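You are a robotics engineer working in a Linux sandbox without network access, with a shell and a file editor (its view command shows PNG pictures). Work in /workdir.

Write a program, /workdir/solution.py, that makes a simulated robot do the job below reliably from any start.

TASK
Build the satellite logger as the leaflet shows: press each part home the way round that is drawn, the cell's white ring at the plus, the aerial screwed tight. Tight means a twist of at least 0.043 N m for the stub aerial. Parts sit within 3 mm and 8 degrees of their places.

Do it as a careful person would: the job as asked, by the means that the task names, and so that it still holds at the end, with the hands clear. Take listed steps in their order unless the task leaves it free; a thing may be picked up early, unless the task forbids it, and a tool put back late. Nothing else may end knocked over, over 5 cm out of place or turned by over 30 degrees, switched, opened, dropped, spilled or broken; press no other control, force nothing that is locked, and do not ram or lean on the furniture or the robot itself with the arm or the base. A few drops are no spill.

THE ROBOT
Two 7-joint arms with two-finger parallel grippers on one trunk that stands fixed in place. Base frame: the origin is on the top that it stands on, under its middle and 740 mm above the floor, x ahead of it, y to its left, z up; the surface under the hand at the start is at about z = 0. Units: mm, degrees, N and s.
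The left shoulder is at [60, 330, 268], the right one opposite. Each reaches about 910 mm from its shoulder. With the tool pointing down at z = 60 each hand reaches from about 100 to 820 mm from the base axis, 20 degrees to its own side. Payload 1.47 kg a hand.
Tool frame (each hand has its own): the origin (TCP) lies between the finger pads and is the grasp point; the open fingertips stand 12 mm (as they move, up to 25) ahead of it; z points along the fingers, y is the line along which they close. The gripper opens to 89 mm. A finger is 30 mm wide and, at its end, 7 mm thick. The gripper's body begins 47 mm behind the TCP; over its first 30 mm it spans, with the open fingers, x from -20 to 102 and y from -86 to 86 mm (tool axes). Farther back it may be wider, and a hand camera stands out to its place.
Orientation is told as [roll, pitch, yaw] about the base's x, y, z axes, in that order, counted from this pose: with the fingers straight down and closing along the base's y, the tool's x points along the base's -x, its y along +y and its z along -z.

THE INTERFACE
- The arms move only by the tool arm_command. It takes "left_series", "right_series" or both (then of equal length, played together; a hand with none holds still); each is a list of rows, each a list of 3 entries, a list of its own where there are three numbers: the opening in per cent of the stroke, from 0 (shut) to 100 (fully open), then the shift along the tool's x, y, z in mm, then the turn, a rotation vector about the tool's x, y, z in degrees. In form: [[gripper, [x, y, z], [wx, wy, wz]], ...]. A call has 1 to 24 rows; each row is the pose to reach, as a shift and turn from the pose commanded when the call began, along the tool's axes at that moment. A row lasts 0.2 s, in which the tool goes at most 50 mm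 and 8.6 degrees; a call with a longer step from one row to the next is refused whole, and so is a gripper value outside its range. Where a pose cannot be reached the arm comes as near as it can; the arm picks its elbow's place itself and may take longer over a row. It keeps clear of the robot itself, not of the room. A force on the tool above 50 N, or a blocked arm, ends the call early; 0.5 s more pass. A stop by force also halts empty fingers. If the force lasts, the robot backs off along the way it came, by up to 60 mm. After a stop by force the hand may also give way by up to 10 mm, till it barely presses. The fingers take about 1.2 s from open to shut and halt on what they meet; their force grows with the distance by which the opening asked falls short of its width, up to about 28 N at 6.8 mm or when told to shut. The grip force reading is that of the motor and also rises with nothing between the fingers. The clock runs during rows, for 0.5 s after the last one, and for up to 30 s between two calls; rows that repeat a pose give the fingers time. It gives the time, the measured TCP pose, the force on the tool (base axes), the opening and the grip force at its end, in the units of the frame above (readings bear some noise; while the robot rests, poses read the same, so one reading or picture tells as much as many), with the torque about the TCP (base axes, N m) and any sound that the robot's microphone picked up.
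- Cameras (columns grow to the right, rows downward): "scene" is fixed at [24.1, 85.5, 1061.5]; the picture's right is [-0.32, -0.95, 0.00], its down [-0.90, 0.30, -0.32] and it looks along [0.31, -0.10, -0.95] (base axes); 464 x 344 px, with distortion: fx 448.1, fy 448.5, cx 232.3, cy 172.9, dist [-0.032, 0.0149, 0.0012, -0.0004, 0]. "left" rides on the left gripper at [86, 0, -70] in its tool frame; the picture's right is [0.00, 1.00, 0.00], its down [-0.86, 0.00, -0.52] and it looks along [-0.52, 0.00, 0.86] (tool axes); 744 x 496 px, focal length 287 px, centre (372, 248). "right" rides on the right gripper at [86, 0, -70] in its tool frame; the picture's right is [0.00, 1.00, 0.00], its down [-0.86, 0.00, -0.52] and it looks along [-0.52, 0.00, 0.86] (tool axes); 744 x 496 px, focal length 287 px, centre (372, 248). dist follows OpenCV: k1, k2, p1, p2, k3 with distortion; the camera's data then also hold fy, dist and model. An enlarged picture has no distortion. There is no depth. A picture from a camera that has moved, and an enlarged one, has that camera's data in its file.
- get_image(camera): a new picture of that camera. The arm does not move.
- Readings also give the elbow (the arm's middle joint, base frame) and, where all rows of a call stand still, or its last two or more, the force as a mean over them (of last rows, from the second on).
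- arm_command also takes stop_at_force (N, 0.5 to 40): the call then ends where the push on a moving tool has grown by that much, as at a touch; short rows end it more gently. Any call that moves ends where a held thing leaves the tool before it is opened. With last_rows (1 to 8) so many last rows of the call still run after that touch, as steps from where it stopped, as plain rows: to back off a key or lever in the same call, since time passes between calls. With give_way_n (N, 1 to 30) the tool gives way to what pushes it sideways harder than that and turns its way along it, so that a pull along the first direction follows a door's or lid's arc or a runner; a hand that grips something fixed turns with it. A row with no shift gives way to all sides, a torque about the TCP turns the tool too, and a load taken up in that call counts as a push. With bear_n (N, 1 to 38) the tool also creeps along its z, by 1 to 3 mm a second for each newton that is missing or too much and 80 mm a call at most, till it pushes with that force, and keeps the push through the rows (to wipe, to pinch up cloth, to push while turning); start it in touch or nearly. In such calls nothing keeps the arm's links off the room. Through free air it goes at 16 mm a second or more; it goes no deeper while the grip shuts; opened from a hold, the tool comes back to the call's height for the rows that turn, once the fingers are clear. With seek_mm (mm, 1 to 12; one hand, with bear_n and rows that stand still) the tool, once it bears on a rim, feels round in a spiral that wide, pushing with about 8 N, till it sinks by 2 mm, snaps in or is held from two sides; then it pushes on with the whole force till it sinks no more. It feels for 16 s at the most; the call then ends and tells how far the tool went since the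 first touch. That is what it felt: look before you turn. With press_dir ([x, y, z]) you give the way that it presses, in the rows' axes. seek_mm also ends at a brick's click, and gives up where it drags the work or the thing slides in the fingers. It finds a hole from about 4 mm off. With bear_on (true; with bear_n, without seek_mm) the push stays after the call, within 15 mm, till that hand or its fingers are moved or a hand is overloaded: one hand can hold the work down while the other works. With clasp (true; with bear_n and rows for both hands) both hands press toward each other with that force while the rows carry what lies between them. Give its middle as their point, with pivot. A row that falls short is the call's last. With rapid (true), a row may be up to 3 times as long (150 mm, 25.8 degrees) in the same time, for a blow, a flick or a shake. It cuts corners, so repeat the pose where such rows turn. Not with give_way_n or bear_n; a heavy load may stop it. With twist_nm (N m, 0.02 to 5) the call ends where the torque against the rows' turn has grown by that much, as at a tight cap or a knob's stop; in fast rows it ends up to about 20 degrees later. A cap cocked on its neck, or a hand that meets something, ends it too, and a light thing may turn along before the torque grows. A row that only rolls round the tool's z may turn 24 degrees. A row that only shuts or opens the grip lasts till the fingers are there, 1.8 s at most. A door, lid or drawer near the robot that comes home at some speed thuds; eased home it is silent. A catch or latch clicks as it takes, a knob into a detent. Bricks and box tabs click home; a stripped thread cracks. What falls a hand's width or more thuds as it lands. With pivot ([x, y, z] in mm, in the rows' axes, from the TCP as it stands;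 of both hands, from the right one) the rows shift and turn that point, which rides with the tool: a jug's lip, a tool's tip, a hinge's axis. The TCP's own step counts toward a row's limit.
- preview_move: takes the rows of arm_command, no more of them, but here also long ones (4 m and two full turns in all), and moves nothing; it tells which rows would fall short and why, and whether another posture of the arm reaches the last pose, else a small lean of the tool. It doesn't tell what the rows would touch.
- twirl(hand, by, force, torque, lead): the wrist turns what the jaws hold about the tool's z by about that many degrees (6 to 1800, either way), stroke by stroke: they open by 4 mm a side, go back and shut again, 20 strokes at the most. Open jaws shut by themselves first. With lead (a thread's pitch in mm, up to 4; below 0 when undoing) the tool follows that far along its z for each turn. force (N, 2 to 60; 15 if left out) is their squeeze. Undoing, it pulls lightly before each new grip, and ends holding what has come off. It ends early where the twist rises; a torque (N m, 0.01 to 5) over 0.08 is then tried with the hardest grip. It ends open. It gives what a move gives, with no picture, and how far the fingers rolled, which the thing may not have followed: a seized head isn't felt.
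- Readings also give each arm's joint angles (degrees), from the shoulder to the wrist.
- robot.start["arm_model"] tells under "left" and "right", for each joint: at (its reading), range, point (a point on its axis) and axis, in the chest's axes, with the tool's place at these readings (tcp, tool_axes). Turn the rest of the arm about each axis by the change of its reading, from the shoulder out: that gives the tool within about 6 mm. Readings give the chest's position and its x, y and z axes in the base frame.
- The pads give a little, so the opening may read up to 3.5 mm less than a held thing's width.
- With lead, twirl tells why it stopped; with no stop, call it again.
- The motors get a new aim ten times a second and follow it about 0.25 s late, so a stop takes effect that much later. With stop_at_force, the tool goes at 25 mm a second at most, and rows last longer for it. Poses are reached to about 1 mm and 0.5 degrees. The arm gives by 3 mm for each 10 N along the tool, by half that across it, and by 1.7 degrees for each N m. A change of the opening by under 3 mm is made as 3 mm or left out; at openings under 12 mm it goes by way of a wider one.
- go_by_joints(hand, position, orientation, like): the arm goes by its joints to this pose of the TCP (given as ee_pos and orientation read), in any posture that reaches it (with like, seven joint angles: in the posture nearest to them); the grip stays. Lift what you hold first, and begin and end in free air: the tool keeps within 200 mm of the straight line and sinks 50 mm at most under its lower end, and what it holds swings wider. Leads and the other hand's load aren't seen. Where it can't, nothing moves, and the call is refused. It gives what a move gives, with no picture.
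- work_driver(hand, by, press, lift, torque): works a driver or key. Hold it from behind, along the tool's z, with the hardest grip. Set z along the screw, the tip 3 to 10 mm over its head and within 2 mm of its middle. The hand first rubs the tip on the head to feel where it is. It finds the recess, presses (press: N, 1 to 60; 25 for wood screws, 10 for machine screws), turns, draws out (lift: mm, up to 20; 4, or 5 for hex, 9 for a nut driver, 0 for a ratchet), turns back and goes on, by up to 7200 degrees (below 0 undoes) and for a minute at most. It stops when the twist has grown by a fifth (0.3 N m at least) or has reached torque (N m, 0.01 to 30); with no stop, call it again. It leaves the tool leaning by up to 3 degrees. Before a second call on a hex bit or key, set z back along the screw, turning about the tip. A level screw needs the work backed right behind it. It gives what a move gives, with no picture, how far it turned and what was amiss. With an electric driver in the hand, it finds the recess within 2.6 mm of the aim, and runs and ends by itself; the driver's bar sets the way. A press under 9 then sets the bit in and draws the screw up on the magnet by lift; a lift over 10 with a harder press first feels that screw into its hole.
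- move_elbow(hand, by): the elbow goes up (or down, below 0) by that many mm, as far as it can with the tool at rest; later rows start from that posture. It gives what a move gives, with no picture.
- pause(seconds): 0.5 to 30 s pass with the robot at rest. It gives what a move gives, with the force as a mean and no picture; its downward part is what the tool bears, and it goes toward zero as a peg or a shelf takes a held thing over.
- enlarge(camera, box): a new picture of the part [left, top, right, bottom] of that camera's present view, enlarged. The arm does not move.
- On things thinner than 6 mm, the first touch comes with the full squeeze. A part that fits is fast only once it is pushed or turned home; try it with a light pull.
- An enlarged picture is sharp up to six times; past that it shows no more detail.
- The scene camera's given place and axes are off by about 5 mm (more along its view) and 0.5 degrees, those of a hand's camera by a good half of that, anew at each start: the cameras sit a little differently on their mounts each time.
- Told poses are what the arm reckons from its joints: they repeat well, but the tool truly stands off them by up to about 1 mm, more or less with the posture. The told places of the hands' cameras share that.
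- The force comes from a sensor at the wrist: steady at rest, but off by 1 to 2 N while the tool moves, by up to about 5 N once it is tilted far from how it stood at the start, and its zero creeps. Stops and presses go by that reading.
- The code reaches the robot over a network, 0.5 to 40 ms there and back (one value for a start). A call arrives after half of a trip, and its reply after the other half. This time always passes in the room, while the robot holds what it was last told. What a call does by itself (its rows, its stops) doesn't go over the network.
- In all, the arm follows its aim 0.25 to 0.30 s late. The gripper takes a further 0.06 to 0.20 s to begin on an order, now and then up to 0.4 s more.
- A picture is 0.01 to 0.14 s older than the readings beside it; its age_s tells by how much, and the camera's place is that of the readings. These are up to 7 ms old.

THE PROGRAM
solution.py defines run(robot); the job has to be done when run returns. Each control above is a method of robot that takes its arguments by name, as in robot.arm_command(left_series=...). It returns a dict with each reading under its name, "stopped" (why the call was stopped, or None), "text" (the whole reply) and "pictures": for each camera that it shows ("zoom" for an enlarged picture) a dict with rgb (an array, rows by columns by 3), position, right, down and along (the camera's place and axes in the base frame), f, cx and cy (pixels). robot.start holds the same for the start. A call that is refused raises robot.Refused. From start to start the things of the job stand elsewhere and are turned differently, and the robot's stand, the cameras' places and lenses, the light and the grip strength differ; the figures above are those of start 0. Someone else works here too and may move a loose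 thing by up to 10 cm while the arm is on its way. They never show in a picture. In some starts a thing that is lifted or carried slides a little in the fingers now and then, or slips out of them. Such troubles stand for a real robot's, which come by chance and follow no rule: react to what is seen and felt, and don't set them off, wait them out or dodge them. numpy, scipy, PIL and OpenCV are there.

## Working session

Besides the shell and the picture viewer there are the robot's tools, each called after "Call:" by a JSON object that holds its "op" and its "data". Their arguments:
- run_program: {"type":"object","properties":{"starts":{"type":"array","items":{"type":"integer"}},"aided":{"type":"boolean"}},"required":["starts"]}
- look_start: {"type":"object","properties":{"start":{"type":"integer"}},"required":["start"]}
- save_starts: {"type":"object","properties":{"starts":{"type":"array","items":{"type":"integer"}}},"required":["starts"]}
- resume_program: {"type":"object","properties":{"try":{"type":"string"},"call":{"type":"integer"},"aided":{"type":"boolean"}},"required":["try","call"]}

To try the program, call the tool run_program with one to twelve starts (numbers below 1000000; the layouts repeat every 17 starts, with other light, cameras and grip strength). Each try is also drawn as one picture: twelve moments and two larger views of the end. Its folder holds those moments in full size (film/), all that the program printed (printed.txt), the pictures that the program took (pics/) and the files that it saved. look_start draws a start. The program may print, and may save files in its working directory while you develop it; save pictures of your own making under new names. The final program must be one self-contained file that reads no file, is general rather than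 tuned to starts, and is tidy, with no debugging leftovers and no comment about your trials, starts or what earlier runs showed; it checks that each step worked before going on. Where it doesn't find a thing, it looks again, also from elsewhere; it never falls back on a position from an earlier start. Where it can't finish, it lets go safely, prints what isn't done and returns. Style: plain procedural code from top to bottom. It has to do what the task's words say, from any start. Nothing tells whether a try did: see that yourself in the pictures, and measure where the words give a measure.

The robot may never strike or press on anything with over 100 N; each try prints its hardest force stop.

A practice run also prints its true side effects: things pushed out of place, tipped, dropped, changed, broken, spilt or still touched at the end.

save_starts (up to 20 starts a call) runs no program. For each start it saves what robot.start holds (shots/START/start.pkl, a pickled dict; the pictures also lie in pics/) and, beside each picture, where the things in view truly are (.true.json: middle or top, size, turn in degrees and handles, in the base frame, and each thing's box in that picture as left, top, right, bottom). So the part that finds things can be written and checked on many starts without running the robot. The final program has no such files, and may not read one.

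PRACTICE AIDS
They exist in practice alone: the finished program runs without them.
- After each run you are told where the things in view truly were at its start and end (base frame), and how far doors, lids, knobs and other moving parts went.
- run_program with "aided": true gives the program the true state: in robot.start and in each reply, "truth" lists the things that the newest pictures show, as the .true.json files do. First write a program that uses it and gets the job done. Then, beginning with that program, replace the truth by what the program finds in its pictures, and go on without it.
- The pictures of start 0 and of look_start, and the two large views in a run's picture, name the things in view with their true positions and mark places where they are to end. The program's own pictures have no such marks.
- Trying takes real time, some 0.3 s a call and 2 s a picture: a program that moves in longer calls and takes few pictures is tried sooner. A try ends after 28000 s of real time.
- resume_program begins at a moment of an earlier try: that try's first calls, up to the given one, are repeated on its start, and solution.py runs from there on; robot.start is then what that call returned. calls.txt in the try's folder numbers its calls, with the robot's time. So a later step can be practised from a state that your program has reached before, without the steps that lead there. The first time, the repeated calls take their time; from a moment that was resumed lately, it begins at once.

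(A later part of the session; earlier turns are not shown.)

```bash
cd /workdir && cat dev/kin.py dev/models.py dev/world.py
```

```text
import numpy as np
import cv2
from functools import cache
from itertools import product
from types import SimpleNamespace
from scipy.fft import irfft2, next_fast_len, rfft2
from scipy.ndimage import gaussian_filter
from scipy.optimize import least_squares
from scipy.spatial import ConvexHull
from scipy.spatial.distance import cdist
from scipy.spatial.transform import Rotation

HANDS = ("left", "right")
SIDE = {"left": 1, "right": -1}
W = SimpleNamespace()


def frame(position=(0, 0, 0), rotation=None):
    T = np.eye(4)
    T[:3, 3] = position
    if rotation is not None:
        T[:3, :3] = rotation
    return T


def turn(axis, degrees):
    """Rotation matrix about "x", "y" or "z"."""
    return Rotation.from_euler(axis, degrees, degrees=True).as_matrix()


def apply(T, points):
    return np.asarray(points, float) @ T[:3, :3].T + T[:3, 3]


def shifted(T, shift):
    return frame(T[:3, 3] + shift, T[:3, :3])


def about(point, R):
    """The turn by R about a point."""
    return frame(point - R @ point, R)


def nudge(T, step):
    """T moved in its own axes by three shifts (mm) and a rotation vector (rad)."""
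    return T @ frame(step[:3], Rotation.from_rotvec(step[3:]).as_matrix())


def step_between(A, B):
    D = np.linalg.inv(A) @ B
    return np.r_[D[:3, 3], Rotation.from_matrix(D[:3, :3]).as_rotvec()]


def angle_between(a, b):
    return np.degrees(np.arctan2(np.linalg.norm(np.cross(a, b)), np.dot(a, b)))


UP = np.array([0.0, 0.0, 1.0])
DOWN = np.diag([-1.0, 1.0, -1.0])


def pointing_down(position, yaw):
    return frame(position, turn("z", yaw) @ DOWN)


def call(name, **arguments):
    reply = getattr(W.robot, name)(**arguments)
    W.readings.update(reply)
    W.snapped |= "snap" in reply["text"]
    return reply


def tool(hand):
    angles = W.readings[hand + "_orientation"]
    return frame(W.readings[hand + "_ee_pos"], turn("xyz", angles) @ DOWN)


def joints(hand):
    return np.array(W.readings[hand + "_joint angles"], float)


def forward(hand, q):
    """Tool pose, Jacobian and the joints' places at these joint angles."""
    model = W.robot.start["arm_model"][hand]
    T = frame(W.robot.start["chest position"])
    points, axes = [], []
    for point, axis, change in zip(model["point"], model["axis"], np.radians(q - model["at"])):
        points.append(apply(T, point))
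        axes.append(T[:3, :3] @ axis)
        T = T @ about(point, cv2.Rodrigues(np.array(axis) / np.linalg.norm(axis) * change)[0])
    u, _, vt = np.linalg.svd(np.array(model["tool_axes"]).T)
    T = T @ frame(model["tcp"], u @ vt)
    return T, np.hstack([np.cross(axes, T[:3, 3] - points), axes]).T, np.array(points)


def inverse(hand, T, q):
    """Joint angles for a tool pose with the elbow up, found from q; None if out of reach."""
    q = np.array(q, float)
    scale = np.array([1, 1, 1, 300, 300, 300])
    for _ in range(40):
        now, J, _ = forward(hand, q)
        spin = cv2.Rodrigues(T[:3, :3] @ now[:3, :3].T)[0].ravel()
        error = np.r_[np.r_[T[:3, 3] - now[:3, 3], spin] * scale, -np.radians(q[2]) * 300]
        if np.linalg.norm(error) < 0.5:
            return q
        J = np.vstack([J * scale[:, None], np.eye(7)[2] * 300])
        step = np.degrees(np.linalg.solve(J.T @ J + 100 * np.eye(7), J.T @ error))
        q += step * min(1, 25 / np.abs(step).max())
    return None


def bearing(hand, position):
    return np.degrees(np.arctan2(position[1] - 330 * SIDE[hand], position[0] - 60))


def posture(hand, T):
    """The natural joint angles for a tool pose; None if out of reach."""
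    azimuth = bearing(hand, T[:3, 3])
    level = Rotation.align_vectors([[0, 0, -1]], [T[:3, 2]])[0].as_matrix() @ T[:3, 0]
    wrist = SIDE[hand] * (np.degrees(np.arctan2(level[1], level[0])) - azimuth)
    q = inverse(hand, T, [-SIDE[hand] * azimuth, 0, 0, 120, 0, 60, wrist])
    if q is not None:
        q[6] = (q[6] + 180) % 360 - 180
    return q


# ---------------------------------------------------------------- the kit

MAT_SIZE = (280, 780)
MAT_TOP = 8.0
BOARD_TOP = 31.5
SOCKET_TOP = 9.1
# module: its place on the carrier, the size of its circuit board and the size of its socket
MODULES = {"receiver": (-30, 23, 28, 34, 23.8, 9.4), "controller": (-82, 25, 21, 52, 9.4, 44.2),
           "radio": (66, 7, 22, 32, 9.4, 26.4), "sensor": (20, 13, 17.8, 22, 16.2, 9.4),
           "display": (-22, -39, 35.3, 33.4, 28.9, 9.4), "memory": (-82, -43, 24, 30, 21.3, 9.4),
           "charger": (82, -45, 19.7, 24.3, 18.7, 9.4), "encoder": (32, -41, 22, 30, 9.4, 21.3)}


def carrier_solids():
    solids = [box("navy", 0, 0, 250, 158, -1.6, -0.03, "olive")]
    for x, y, width, depth, socket_width, socket_depth in MODULES.values():
        width, depth = np.ceil([width, depth]) + 1.7
        solids.append(box("white", x, y, socket_width, socket_depth, 0, SOCKET_TOP))
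        for s in (-0.5, 0.5):
            solids += [box("silk", x + s * width, y, 0.7, depth, -0.03, 0.03), box("silk", x, y + s * depth, width, 0.7, -0.03, 0.03)]
    solids += [box("green", x, 65, 19.5, 12.7, 0, SOCKET_TOP) for x in (-112, -66)]
    solids += [box("gold", 104, 21, 9.8, 9.8, 0, 7), rod("gold", 104, 21, 6.4, 7, 13.5), box("grey", 42, 59, 72.6, 25, 0, 2.5)]
    for s in (-1, 1):
        solids.append(box("grey", 42 + 35.4 * s, 59, 1.8, 25, 2.5, 19))
        solids += [box("grey", 42 + 26.2 * s, 59 + y, 16.6, 1.5, 2.5, 14.7) for y in (-11.7, 11.7)]
    return solids


def module_solids(name, colour, fittings, thickness=1.6):
    _, _, width, depth, socket_width, socket_depth = MODULES[name]
    return [box(colour, 0, 0, width, depth, 0, thickness, colour if colour == "cream" else "olive"),
            box("black", 0, 0, socket_width - 4.2, socket_depth - 4.2, -8.3, 0)] + fittings


def part_solids():
    return {
        "terminal": [box("green", 0, 0, 16.9, 12.8, 0, 12.9), box("green", 0, 0, 15.1, 8, -7.5, 0),
                     *[rod("metal", x, 1.55, 3.9, 12.9, 13) for x in (-5.1, 0, 5.1)],
                     *[box("slate", x, -6.45, 3.3, 0.1, 2.85, 7.7) for x in (-5.1, 0, 5.1)]],
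        "cell": [rod("purple", 0, 0, 18.4, -32.2, 24.5), rod("cream", 0, 0, 18.4, 24.5, 31.8)],
        "receiver": module_solids("receiver", "cream", [box("cream", 0, 2, 22, 22, 4, 8, "black", taper=0.82)]),
        "controller": module_solids("controller", "teal", [
            box("metal", 0, 24.1, 8.2, 6.7, 1.1, 4), rod("black", 0, -1.7, 7, 1.1, 2)], 1.1),
        "radio": module_solids("radio", "red", [box("metal", 0, 4.5, 16, 18, 1.6, 4.5, "red")]),
        "sensor": module_solids("sensor", "brown", [
            box("gold", 7.6, 5.2, 2.4, 10, 1.6, 1.7), box("gold", -7.6, -4.6, 2.4, 10, 1.6, 1.7),
            box("gold", 3.2, 7.7, 3.4, 3.4, 1.6, 1.7), box("gold", -3.4, 9.3, 3, 1.5, 1.6, 1.7),
            box("gold", -3, -4.3, 1.5, 3, 1.6, 1.7)]),
        "display": module_solids("display", "blue", [
            box("glass", 0, -0.6, 34.2, 23.5, 0.9, 2.7), box("olive", 0.3, -14, 12.5, 3.4, 0.9, 1.5)], 0.9),
        "memory": module_solids("memory", "purple", [
            box("metal", 0, 5, 15, 15, 1.6, 3.6, "purple"), box("black", 0, -7, 6, 3.5, 1.6, 2.8),
            box("black", 0, 13.7, 11, 2.4, 1.6, 2.8)]),
        "charger": module_solids("charger", "teal", [
            box("metal", 0, -9.2, 6.6, 5.7, 1.6, 4.2), box("black", 4.3, 4.7, 3.6, 5, 1.6, 3)]),
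        "encoder": module_solids("encoder", "yellow", [
            box("metal", 0, 0, 12, 13, 1.6, 7.6), rod("metal", 0, 0, 9.5, 7.6, 11), rod("metal", 0, 0, 6, 11, 23),
            box("black", 0, 10.5, 13, 4.8, 1.6, 5.5)]),
        "knob": [rod("mirror", 0, 0, 15.5, 0, 15.9), rod("slate", 0, 0, 13.6, 15.9, 16)],
        "aerial": [rod("gold", 0, 0, 12.4, 0, 9.2), rod("black", 0, 0, 12.2, 9.2, 28), rod("black", 0, 0, 12, 27, 52.5, taper=0.66)]}


def gripper_solids(opening):
    """The pads, the backs of the fingers, and then the rest of the hand, in the tool's frame."""
    tip, gap = fingertip(opening), opening / 2
    return ([box("black", 0, s * (gap + 3.5), 31, 7, tip - 39, tip) for s in (-1, 1)]
            + [box("black", 0, s * (gap + 10), 16, 6, tip - 39, tip - 6) for s in (-1, 1)]
            + [box("black", 0, s * (gap + 19), 32, 30, -60, tip - 35) for s in (-1, 1)]
            + [box("black", 4, 0, 54, max(110, opening + 104), -82, -36), box("black", -8, 0, 104, 110, -150, -80),
               box("black", 92, 0, 40, 34, -110, -78), box("black", 94, 0, 22, 34, -78, -64)])


def fingertip(opening):
    """How far the fingertips stand ahead of the TCP."""
    return np.sqrt(55 ** 2 - (opening / 2 - 8.9) ** 2) - 29.4


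MAT = build([box("mat", 0, 0, *MAT_SIZE, 0, MAT_TOP)], 5)
LABEL = build([box("yellow", -127.5, -329, 14, 85, MAT_TOP - 0.1, MAT_TOP)], 20)
CARRIER = build(carrier_solids(), 1.2)
CARRIER_ROUGH = build([solid for solid in carrier_solids() if solid.colour != "silk"], 2.5)
CARRIER_FITTINGS = build(CARRIER_ROUGH.solids[1:], 20)
CARRIER_FOOT = build([box("black", 0, 0, 266, 172, -BOARD_TOP, -8)], 20)


def make_part(name, solids, held_by=0):
    """A part's model; it is gripped by one of its solids."""
    part = build(solids, 0.7)
    part.name, part.rough, part.grip, part.round = name, build(solids, 1.2), solids[held_by], solids[0].sides > 4
    low, high = part.hull.min(0), part.hull.max(0)
    part.size, part.bounds = (high - low).max(), SimpleNamespace(middle=(low + high) / 2, half=(high - low) / 2)
    part.middle = np.average([solid.middle for solid in solids], axis=0, weights=[solid.half.prod() for solid in solids])
    return part


PARTS = {name: make_part(name, solids, int(name == "aerial")) for name, solids in part_solids().items()}
CUP = build([rod("black", 0, 0, 26.3, 0, 7.3)], 5)
AERIAL_IN_CUP = make_part("aerial", PARTS["aerial"].solids + CUP.solids)
# The leaflet's steps: the part, its seat on the carrier, and how far it goes in from its first touch.
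STEPS = ([("terminal", frame([x, 65, 9.8]), 7) for x in (-112, -66)]
         + [("cell", frame([42, 59, 12], turn("y", 90)), 10)]
         + [(name, frame([*MODULES[name][:2], 10.6]), 6.8) for name in MODULES]
         + [("knob", frame([*MODULES["encoder"][:2], 22.2]), 9.5), ("aerial", frame([104, 21, 7]), 7.5)])


# ---------------------------------------------------------------- the workplace as height maps of 1 mm cells

CORNER = np.array([-250, -950])
CELLS = (1050, 1900)
TALL = 50
GRID = np.dstack([*(np.indices(CELLS) + CORNER[:, None, None]), np.zeros(CELLS)]).astype(np.float32)


def cells(points):
    index = (points[..., :2] - CORNER + 0.5).astype(int)
    return index[..., 0].clip(0, CELLS[0] - 1), index[..., 1].clip(0, CELLS[1] - 1)


def window(place, radius):
    """The cells of a square round a place."""
    low, high = cells(np.asarray(place) - radius), cells(np.asarray(place) + radius)
    return np.s_[low[0]:high[0], low[1]:high[1]]


def grown(image, radius):
    return cv2.dilate(image, cv2.getStructuringElement(cv2.MORPH_ELLIPSE, (2 * radius + 1,) * 2))


def filled(shape, pixels):
    """Mask of the convex outline round some array positions (column, row)."""
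    outline = cv2.convexHull(np.round(pixels.clip(-9999, 9999) * 16).astype(np.int32))
    return cv2.fillConvexPoly(np.zeros(shape, np.uint8), outline, 1, shift=4)


def footprint(points, margin):
    """A window of cells, and the mask in it of the outline round the points."""
    area = window(points.mean(0), np.ptp(points[:, :2], axis=0).max() + margin)
    mask = filled(GRID[area].shape[:2], (points - GRID[area][0, 0])[:, 1::-1])
    return area, grown(mask, margin) > 0


def stamp(heights, model, T, margin=0):
    for solid in model.solids:
        corners = apply(T, np.vstack(corners_of(solid)))
        area, mask = footprint(corners, margin)
        heights[area] = np.maximum(heights[area], mask * corners[:, 2].max())


def map_fixed_things():
    """Heights of the mat, the leaflet, the walls, the shelf, the robot's feet and the carrier with what sits on it."""
    ahead, aside, _ = np.moveaxis(apply(np.linalg.inv(W.mat), GRID), -1, 0)
    W.floor = MAT_TOP * (within_mat(W.mat, GRID) > 0)
    behind, along, _ = np.moveaxis(apply(np.linalg.inv(W.leaflet), GRID), -1, 0)
    heights = np.maximum(W.floor, (behind * 1.37).clip(0, 265) * (np.abs(along) < 235))
    heights[(aside < -670) | (ahead > 390) | ((aside > 565) & (ahead > 45))] = 700
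    for x, y, radius, height in ROBOT_FEET:
        heights = np.maximum(heights, height * (np.hypot(GRID[..., 0] - x, GRID[..., 1] - y) < radius))
    W.fixed = heights.astype(np.float32)
    if W.carrier is not None:
        stamp(W.fixed, CARRIER_FOOT, W.carrier, 1)
        area, mask = footprint(apply(W.carrier, CARRIER_FOOT.hull), 1)
        W.floor[area][mask] = BOARD_TOP
        for part, T in [(CARRIER, np.eye(4))] + W.seated:
            stamp(W.fixed, part, W.carrier @ T)


ROBOT_FEET = [(60, 330, 66, 16), (60, 330, 50, 200), (60, -330, 66, 16), (60, -330, 50, 200), (0, 0, 60, 700)]


def from_above(view, image, area, height):
    """What an image of the view shows on a level plane, cell by cell; 0 where it shows nothing."""
    camera = np.array([[view.f, 0, view.centre[0]], [0, view.f, view.centre[1]], [0, 0, 1]]) @ view.pose[:3, :3].T
    homography = camera @ np.c_[[0, 1, 0], [1, 0, 0], GRID[area][0, 0] + height * UP - view.pose[:3, 3]]
    return cv2.warpPerspective(image, homography, GRID[area].shape[1::-1], flags=cv2.INTER_LINEAR | cv2.WARP_INVERSE_MAP)


def silhouette(model, T, view, margin):
    """Mask of the model in the view, grown by a margin (mm)."""
    mask = np.zeros(view.rgb.shape[:2], np.uint8)
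    for solid in model.solids:
        mask |= filled(mask.shape, project(view, apply(T, np.vstack(corners_of(solid))))[0])
    return grown(mask, int(margin * view.f / max(project(view, T[:3, 3])[1], 50))) > 0


def carve(views, images, area, levels):
    """Heights up to which two views or more show something (1) and none shows past it (-50)."""
    heights, images = np.zeros(GRID[area].shape[:2], np.float32), np.array(images, np.float32)
    for level, following in zip(levels, levels[1:]):
        votes = sum(from_above(view, image, area, level) for view, image in zip(views, images))
        solid = cv2.morphologyEx((votes > 1.5).astype(np.uint8), cv2.MORPH_OPEN, np.ones((5, 5))) > 0
        heights[solid & ((grown(heights, int(following - level)) == level) | (level < 32))] = following
    return heights


def known(view, ignored=()):
    """Mask of what says nothing about loose things: the fingers, the carrier, the flat label."""
    things = view.blockers + [(CARRIER_ROUGH, W.carrier), (CARRIER_FOOT, W.carrier), (LABEL, W.mat), *ignored]
    return np.any([silhouette(model, T, view, 1.5) for model, T in things], axis=0)


def map_low_things(views, area, step, ignored=()):
    """Heights of the parts and nests that lie about: space is taken where no view sees the floor through it."""
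    images = [np.select([known(view, ignored), likeness(view, "floor") < 0], [0, 1], -50) for view in views]
    heights = np.minimum(carve(views, images, area, np.arange(step, 33, step)), W.floor[area] + 22) * (W.fixed[area] <= MAT_TOP)
    W.loose[area] = np.where(W.loose[area] > TALL, W.loose[area], heights)


def map_cloth(views, area):
    """Heights of a heap of cloth; its black folds say nothing."""
    images = [np.select([known(view) | (likeness(view, "black") > 0), likeness(view, "cloth") > 0], [0, 1], -50) for view in views]
    heights = carve(views, images, area, np.arange(16, 160, 10))
    W.loose[area] = heights * (heights > TALL) * (GRID[area][..., 0] > 130) * (W.fixed[area] <= MAT_TOP)
```

```bash
cd /workdir && cat dev/mot.py dev/plan.py
```

```text
# ---------------------------------------------------------------- room for the hand and the arm

CRUISE = 130.0
ARM_RADII = np.array([112, 85, 65, 60, 60, 60, 60, 60])
AROUND = np.array([[0, 0, -1]] + [[np.cos(a), np.sin(a), -0.3] for a in np.arange(8) * np.pi / 4])


class Trouble(Exception):
    """A step went wrong in a way that a new attempt may mend."""


class Lost(Exception):
    """The job cannot be finished."""


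@cache
def gripper(opening):
    """A model of the fingers, with points on their tips and all over the hand."""
    solids = gripper_solids(opening)
    fingers, body = build(solids[:6], 50), build(solids[4:], 8)
    near = build(solids[:4], 2.5).edges[:, :3]
    fingers.tips = near[near[:, 2] > fingertip(opening) - 12]
    fingers.points = np.vstack([near, body.edges[:, :3], body.faces[:, :3]])
    return fingers


def crowding(points):
    """Cost of where each set of points lies: infinite in fixed things, high in loose ones."""
    index = cells(points)
    room = (points[..., 2] - W.fixed[index]).min(-1)
    sunk = (W.loose[index] - points[..., 2]).clip(0)
    return np.where(room < 0.6, np.inf, np.exp(-room.clip(0) / 0.8)) + np.interp(sunk.max(-1), (0, 10, 100), (0, 6, 16)) + 0.006 * sunk.clip(0, 10).sum(-1)


def limbs(hand, q):
    """The middles of balls that cover the arm from the elbow to the hand, and from its foot to the elbow."""
    T, J, places = forward(hand, q)
    shoulder = places[0] + np.outer([-45, 45], J[3:, 1])
    return (np.vstack([np.linspace(places[3], places[4], 5), np.linspace(places[6], apply(T, [0, 0, -110]), 3)]),
            np.vstack([np.linspace(places[0] * [1, 1, 0], places[0], 8), shoulder, np.linspace(places[0], places[2], 6)]), T)


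def other(hand):
    return HANDS[hand == "left"]


def arm_cost(hand, q):
    """Cost of the arm's nearness to the other one; infinite where it touches that, itself or a fixed thing."""
    outer, inner, T = limbs(hand, q)
    others_outer, others_inner, _ = W.parked[other(hand)]
    points, inner = outer[:, None] + ARM_RADII[:, None, None] * AROUND, np.vstack([inner, others_inner])
    apart = min(cdist(np.vstack([outer, T[:3, 3]]), others_outer).min() - 190, cdist(outer, others_inner).min() - 110)
    room = (cdist(apply(T, gripper(40).points[::5]), inner) - np.where(inner[:, 2] > 200, 95, 55)).min()
    off_trunk = np.hypot(outer[:, 0], outer[:, 1]).min() - 128
    if min(apart, room, off_trunk) < 0 or (points[..., 2] < W.fixed[cells(points)]).any():
        return np.inf
    return 3 * np.exp(-apart / 30) + 1.5 * np.exp(-room / 15) + 3 * np.exp(-off_trunk / 15)


def joint_margins(hand, q):
    low, high = np.transpose(W.robot.start["arm_model"][hand]["range"])
    return np.r_[q - low, high - q]


def strain(hand, T):
    """Cost of the arm's posture at a tool pose; infinite where it is out of reach or touches something."""
    q = posture(hand, T)
    if q is None:
        return np.inf
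    margins = np.r_[joint_margins(hand, q), q[3] - 25, abs(q[5]) - 5]
    if margins.min() < 4:
        return np.inf
    cost = np.exp(-margins / 7).sum() + (q[4] / 170) ** 2 + (max(q[1], 0) / 70) ** 2 + (max(abs(q[0] - 10) - 70, 0) / 15) ** 2
    return cost + arm_cost(hand, q) + likeness_cost(T, W.barred[hand], 60, 120)


def likeness_cost(T, poses, reach, lever):
    """Cost of being near poses that have failed; a turn counts by the way that it makes at the lever's end."""
    return sum(3 * np.exp(-np.linalg.norm(step_between(T, pose) * np.repeat([1, lever], 3)) / reach) for pose in poses)


# ---------------------------------------------------------------- moving

def command(hand, steps, **options):
    rows = [[W.opening[hand] / 0.888, list(step[:3]), list(np.degrees(step[3:]))] for step in steps]
    return call("arm_command", **{hand + "_series": rows}, **options)


def keep_still(hand, rows=2, **options):
    return command(hand, np.zeros((rows, 6)), **options)


def move(hand, T, stride=40.0, **options):
    """Go straight to a tool pose; tells why it stopped, if it did."""
    step = step_between(tool(hand), T)
    count = int(max(np.linalg.norm(step[:3]) / stride, np.degrees(np.linalg.norm(step[3:])) / 7)) + 1
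    stopped = command(hand, np.linspace(0, step, count + 1)[1:25], **options)["stopped"]
    return stopped or (move(hand, T, stride, **options) if count > 24 else None)


def shift(hand, by, **options):
    return move(hand, shifted(tool(hand), by), **options)


def settle(hand, T):
    """Go to a tool pose and work off what friction in the joints leaves over."""
    stopped = move(hand, T)
    for _ in range(4):
        error = step_between(tool(hand), T)
        if stopped or np.linalg.norm(error * [1, 1, 1, 30, 30, 30]) < 0.4:
            break
        stopped = command(hand, [0.6 * error])["stopped"]
    if stopped or np.linalg.norm(tool(hand)[:3, 3] - T[:3, 3]) > 2.5:
        raise Trouble("the hand did not get to its place")


def open_to(hand, opening):
    W.opening[hand] = min(opening, 88.8)
    keep_still(hand)


def width(hand):
    return W.readings[hand + "_width"]


def holds(hand):
    return W.opening[hand] == 0 and width(hand) > 4


def force(hand):
    return np.array(W.readings[hand + "_wrist_force"], float)


def hover(hand, T, height):
    """The pose at a height from which the hand gets to T most freely: straight down, along its fingers or towards its arm's foot."""
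    back, outward = -T[:3, 2] * [1, 1, 0], unit((T[:3, 3] - [60, 330 * SIDE[hand], 0]) * [1, 1, 0])
    points = apply(T, gripper(round(W.opening[hand] or 30)).points)
    ways = [aside + max(0, height - T[2, 3]) * UP for aside in (0 * UP, 80 * back, 160 * back, 50 * outward, 100 * outward)]
    return shifted(T, min(ways, key=lambda way: strain(hand, shifted(T, way)) + np.hypot(*way[:2]) / 60
                          + crowding(points + np.outer((0.2, 0.4, 0.7, 1), way)[:, None]).mean()))


def sweep_is_clear(hand, first, last):
    """Whether the hand, with what it may hold, and the arm stay clear on the way between two postures."""
    if joint_margins(hand, last).min() < 0:
        return False
    for q in np.linspace(first, last, int(np.abs(last - first).max() / 6) + 3)[1:-1]:
        points = apply(forward(hand, q)[0], gripper(round(W.opening[hand] or 30)).points) - 25 * UP
        index = cells(points)
        if (points[:, 2] < np.maximum(W.fixed[index], W.loose[index].clip(45))).any() or arm_cost(hand, q) == np.inf:
            return False
    return True


def swing(hand, first, last):
    """Go by the joints from one posture to another, in halves where the way is long; tells why it stopped."""
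    if np.abs(last - first).max() < 110:
        T = forward(hand, last)[0]
        angles = Rotation.from_matrix(T[:3, :3] @ DOWN).as_euler("xyz", degrees=True)
        try:
            return call("go_by_joints", hand=hand, position=list(T[:3, 3]), orientation=list(angles), like=list(last))["stopped"]
        except W.robot.Refused:
            if np.abs(last - first).max() < 20:
                return "refused"
    return swing(hand, first, (first + last) / 2) or swing(hand, (first + last) / 2, last)


def routes(hand, T):
    """Lists of poses from over the hand to over T: straight across at rising heights, then by way of open places."""
    ends = []
    for height in (CRUISE, 170, 220, 280, 350):
        ends.append([hover(hand, tool(hand), height), hover(hand, T, height)])
        yield ends[-1]
    for (x, y, z), yaw, (first, _), (_, last) in product(((380, 250, 300), (320, 330, 420), (400, 60, 350)), (180, 90, 270), ends[::2], ends[::2]):
        yield [first, pointing_down([x, y * SIDE[hand], z], yaw), last]


def travel(hand, T):
    """Rise, swing over to above a tool pose by the joints, and come down on it."""
    if hand != W.active:
        park(W.active)
        W.active = hand
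    for route in routes(hand, T):
        postures = [inverse(hand, route[0], joints(hand))] + [posture(hand, pose) for pose in route[1:]]
        if all(q is not None for q in postures) and all(sweep_is_clear(hand, a, b) for a, b in zip(postures, postures[1:])):
            break
    else:
        route, postures = route[:1], []
    W.barred[hand].append(T)
    stopped = np.linalg.norm((route[0] - tool(hand))[:3, 3]) > 5 and move(hand, route[0])
    for first, last in zip(postures, postures[1:]):
        stopped = stopped or swing(hand, first, last)
    if stopped or not postures or (np.linalg.norm((route[-1] - T)[:3, 3]) > 1 and move(hand, T, stop_at_force=10)):
        raise Trouble("the arm found no clear way")
    W.barred[hand].pop()


def parking_pose(hand):
    return pointing_down([200, np.clip(480 * SIDE[hand], W.mat[1, 3] - 520, W.mat[1, 3] + 470), 520], 135 * SIDE[hand])


def park(hand):
    travel(hand, parking_pose(hand))


# ---------------------------------------------------------------- choosing a grasp

FLIP = frame(rotation=turn("z", 180))


def tool_axes(closing, ahead, lean):
    """The tool's axes, closing along one direction and pointing along another, then leant about the first."""
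    ahead = Rotation.from_rotvec(lean * closing, degrees=True).apply(unit(ahead - (ahead @ closing) * closing))
    return np.c_[np.cross(closing, ahead), closing, ahead]


def best_grasp(part, solid, R, P, cost_at_goal, stretch=1, skew=0):
    """The best grasp of one of the part's solids with the tool turned by R, which closes along an axis of the part.

    Stretch lets the pads take it nearer its end. Skew turns the fingers about the vertical; their squeeze may bring the part round.
    """
    axis, ahead = np.abs(R[:, 1]).argmax(), R[:, 2]
    across, along = np.delete(np.diag(solid.half), axis, axis=0)
    spots = np.array([a * across * (axis == 2 or not part.round) + b * along for a in np.linspace(-1, 1, 11) for b in np.linspace(-1, 1, 11)])
    local, size = spots @ R, 2 * solid.half[axis]
    aside, depth = (values.ravel() for values in np.meshgrid(stretch * np.arange(-15, 16, 1.5), np.arange(-6, 13, 0.75)))
    cover = ((15.5 - np.abs(local[:, 0] - aside[:, None])) / 3).clip(0, 1) * ((depth[:, None] - local[:, 2]) / 4).clip(0, 1)
    share = cover.mean(1) + 1e-9
    off_centre = cover @ (local[:, 0] + (solid.middle - part.middle) @ R[:, 0]) / len(spots) / share
    origins = solid.middle + np.outer(aside, R[:, 0]) + np.outer(depth - fingertip(size), ahead)
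    cost = np.where(share < 0.15, np.inf, -np.log(share)) + ((off_centre / 12) ** 2 + (aside / 25) ** 2) / stretch + 0.005 * depth
    cost += cost_at_goal(origins[:, None] + gripper(round(size - 2)).tips @ R.T)
    askew = about(solid.middle, Rotation.from_rotvec(skew * P[2, :3], degrees=True).as_matrix())
    span = max(size, 2 * np.abs((part.hull - solid.middle) @ askew[:3, :3] @ R[:, 1]).max()) if skew else size
    options = []
    for opening in np.minimum(span + np.array([5, 9]), 88):
        back = (fingertip(size) - fingertip(opening)) * ahead
        total = cost + crowding(apply(P @ askew, (origins + back)[:, None] + gripper(round(opening)).tips @ R.T)) + 1.5 / max(opening - span, 0.01)
        options.append(SimpleNamespace(cost=total.min() + abs(skew) / 15, pose=askew @ frame(origins[total.argmin()], R), size=size, opening=opening))
    return min(options, key=lambda option: option.cost)


def hand_cost(T, opening):
    """Cost of the hand at a pose and on its last stretch towards it."""
    points = gripper(round(opening)).points
    return crowding(apply(T, points + [[[0, 0, 0]], [[0, 0, -22]]])).max() + (angle_between(T[:3, 2], -UP) / 60) ** 2


def rests(part, axis):
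    """The angles about its x or y axis at which the part rests on a level top."""
    outline = part.hull[:, [1 - axis, 2]] - part.middle[[1 - axis, 2]]
    outline = outline[ConvexHull(outline).vertices]
    angles = []
    for a, b in zip(outline, np.roll(outline, -1, axis=0)):
        along = unit(b - a)
        if min(-a @ along, b @ along) > 0.14 * abs(a @ [along[1], -along[0]]):
            angles.append(np.degrees(np.arctan2(along[1], along[0])) * (1 if axis else -1))
    return angles


def standing(part, R, place):
    """Pose of the part, turned by R, on the floor at a place."""
    return frame(np.r_[place[:2] - (R @ part.middle)[:2], place[2] - (part.hull @ R[2]).min()], R)


def twins(part, P):
    """The poses in which the part looks the same as in P, as far as they matter for a grasp."""
    if not part.round:
        return [P]
    if abs(P[2, 2]) > 0.9:
        return [P @ frame(rotation=turn("z", yaw)) for yaw in range(0, 180, 30)]
    level = unit(np.cross(UP, P[:3, 2]))
    return [frame(P[:3, 3], np.c_[np.cross(level, P[:3, 2]), level, P[:3, 2]])]


def reaches(P, grasp):
    """Both ways round and with both hands: the cost, the hand and the grasp's pose in the part's frame."""
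    for G in (grasp.pose, grasp.pose @ FLIP):
        cost = grasp.cost + hand_cost(P @ G, grasp.opening) + likeness_cost(P @ G, W.failed, 8, 20)
        for hand in HANDS if cost < np.inf else ():
            total = cost + strain(hand, P @ G) + 0.15 * (hand != W.active)
            if total < np.inf:
                yield total, hand, G


def seat_cost(part, hand, T, size):
    """Cost of the hand's pose at the seat; to screw, the wrist needs room to both sides."""
    cost = hand_cost(T, size + 5) + strain(hand, T)
    if part.name == "aerial" and cost < np.inf:
        cost += (posture(hand, T)[6] / 30) ** 2
    return cost


def direct_plans(part, P, seat):
    """Ways to take the part so that it goes into its seat with the fingers pointing down."""
    lean = 90 * round(seat[2, 0])
    for start in twins(part, P):
        for axis in (1,) if part.round else (0, 1):
            grasp = best_grasp(part, part.grip, tool_axes(np.eye(3)[axis], -UP, lean), start, lambda points: crowding(apply(seat, points)))
            goals = twins(part, seat) + [T @ FLIP for T in twins(part, seat)] if part.round and lean == 0 else [seat]
            for cost, hand, G in reaches(start, grasp):
                ends = [seat_cost(part, hand, goal @ G, grasp.size) for goal in goals]
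                yield SimpleNamespace(cost=cost + min(ends), hand=hand, start=start, grasp=G, size=grasp.size,
                                      opening=grasp.opening, goal=goals[np.argmin(ends)], kind="seat")


def free_places(near):
    """Some bare, level places, the nearest to a point first."""
    edges = grown(W.floor.astype(np.uint8), 1) > W.floor
    bare = (np.maximum(W.fixed, W.loose) <= W.floor.clip(0, MAT_TOP)) & ~edges & (GRID[..., 0] > 130) & (within_mat(W.mat, GRID) > -120)
    room = cv2.distanceTransform(bare.astype(np.uint8), cv2.DIST_L2, 5)
    merit = np.where(room > 22, room.clip(0, 42) + W.floor - np.linalg.norm(GRID - near, axis=-1) / 25, -np.inf)
    places = []
    while merit.max() > -np.inf and len(places) < 10:
        best = np.unravel_index(merit.argmax(), CELLS)
        places.append(GRID[best] + W.floor[best] * UP)
        merit[window(places[-1], 70)] = -np.inf
    return places


def level_cost(points):
    """Cost of each set of points above a bare top at height zero; what reaches below it means letting go higher up."""
    room = points[..., 2].min(-1)
    return np.where(room < -32, np.inf, np.where(room < 0.8, 1.2 - room / 10, np.exp(-room.clip(0) / 0.8)))


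def face_down(part, P):
    return part.name in MODULES and P[2, 2] < -0.77


def carries(part, start, rest, R, **options):
    """Ways to take the part with the tool turned by R and to hold it as in rest; a module on its face is taken by its plug."""
    by_plug = face_down(part, start)
    solid = part.solids[1] if by_plug else part.bounds if abs(R[2, 1]) > 0.9 else part.grip
    grasp = best_grasp(part, solid, R, start, lambda tips: level_cost(apply(rest, tips)) + np.where(by_plug & (tips[..., 2].max(1) > -1), np.inf, 0), **options)
    for cost, hand, G in reaches(start, grasp):
        points = apply(rest @ G, gripper(round(grasp.size + 5)).points)
        yield SimpleNamespace(cost=cost + level_cost(points) + (angle_between((rest @ G)[:3, 2], -UP) / 60) ** 2 + 3.5, hand=hand, start=start, grasp=G,
                              size=grasp.size, opening=grasp.opening, goal=shifted(rest, max(0, 0.8 - points[:, 2].min()) * UP),
                              kind="shift" if options else "turn")


def turnings(part, start, seat):
    """Ways to set the part down nearer upright; a module on its face is let go as soon as it would tip the right way."""
    for axis in (1,) if part.round else (0, 1):
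        for angle in rests(part, axis) + ([72, -72, 80, -80] if face_down(part, start) else []) if abs(start[2, axis]) < 0.4 else ():
            rest = standing(part, turn("xy"[axis], angle), np.zeros(3))
            for lean in range(-180, 180, 5) if tilt(rest, seat) < tilt(start, seat) - 20 else ():
                R = tool_axes(np.eye(3)[axis], -UP, lean)
                slants = [angle_between(-T[2, :3], R[:, 2]) for T in (start, rest)]
                if max(slants) < 66 and sum(slants) < 125:
                    yield from carries(part, start, rest, R)


def shiftings(part, start):
    """Ways to fetch the part out of a tight place and to set it down as it lies."""
    rest, standing_rod = standing(part, start[:3, :3], np.zeros(3)), part.round and abs(start[2, 2]) > 0.9
    for axis in (1, 2) if part.round else (0, 1, 2):
        for lean, skew in product(range(-60, 61, 15), (0,) if standing_rod else (0, -20, 20, -40, 40)) if abs(start[2, axis]) < 0.4 else ():
            yield from carries(part, start, rest, tool_axes(np.eye(3)[axis], -start[2, :3], lean), stretch=1 + part.size / 44, skew=skew)


def tilt(P, seat):
    """By how many degrees a part in the pose P is tilted from the way it sits in its seat."""
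    return angle_between(P[2, :3], seat[2, :3])


def awkwardness(hand, P, seat):
    """Cost of coming at a part that lies tilted from half way between above and its own top."""
    top = P[:3, :3] @ seat[2, :3]
    if top[2] > 0.95:
        return 0
    closing = unit(np.cross(UP, top + 1e-6))
    ahead = Rotation.from_rotvec(40 * closing, degrees=True).apply(-UP)
    T = frame(P[:3, 3] - 35 * ahead, np.c_[np.cross(closing, ahead), closing, ahead])
    return min(3, *(strain(hand, T @ G) + hand_cost(T @ G, 35) for G in (np.eye(4), FLIP)))


def staged_plans(part, P, seat, takes):
    """The best of these takes, each with places in the open where a hand that can reach the seat takes the part anew."""
    able = [hand for hand in HANDS if min(strain(hand, pointing_down(seat[:3, 3], yaw)) for yaw in (90, 270)) < 1.5]
    places = [place for place in free_places((P[:3, 3] + seat[:3, 3]) / 2)
              if any(260 < np.hypot(*(place[:2] - [60, 330 * SIDE[hand]])) < 600 for hand in able or HANDS)]
    takes = [(take.cost + tilt(take.goal, seat) / 10 + 5 * W.shifts * (take.kind == "shift"), take) for take in takes]
    for least, take in sorted(takes, key=lambda entry: entry[0])[:5]:
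        for rank, place in enumerate(places[:4]):
            for goal in (frame(place, turn("z", yaw)) @ take.goal for yaw in range(0, 360, 30)):
                cost = least + 0.1 * rank + crowding(apply(goal @ take.grasp, gripper(round(take.size + 5)).points))
                if cost < least + 3:
                    cost += strain(take.hand, goal @ take.grasp) + awkwardness(take.hand, goal, seat)
                    yield SimpleNamespace(**{**vars(take), "cost": cost, "goal": goal})


def choose_plan(part, P, seat):
    plans, starts = list(direct_plans(part, P, seat)), twins(part, P)
    if all(plan.cost > 4.5 for plan in plans):
        plans += staged_plans(part, P, seat, (take for start in starts for take in turnings(part, start, seat)))
    if all(plan.cost > 4.5 + tilt(P, seat) / 10 for plan in plans):
        plans += staged_plans(part, P, seat, (take for start in starts for take in shiftings(part, start)))
    if all(plan.cost == np.inf for plan in plans):
        raise Trouble("no way to grip it")
    return min(plans, key=lambda plan: plan.cost)
```

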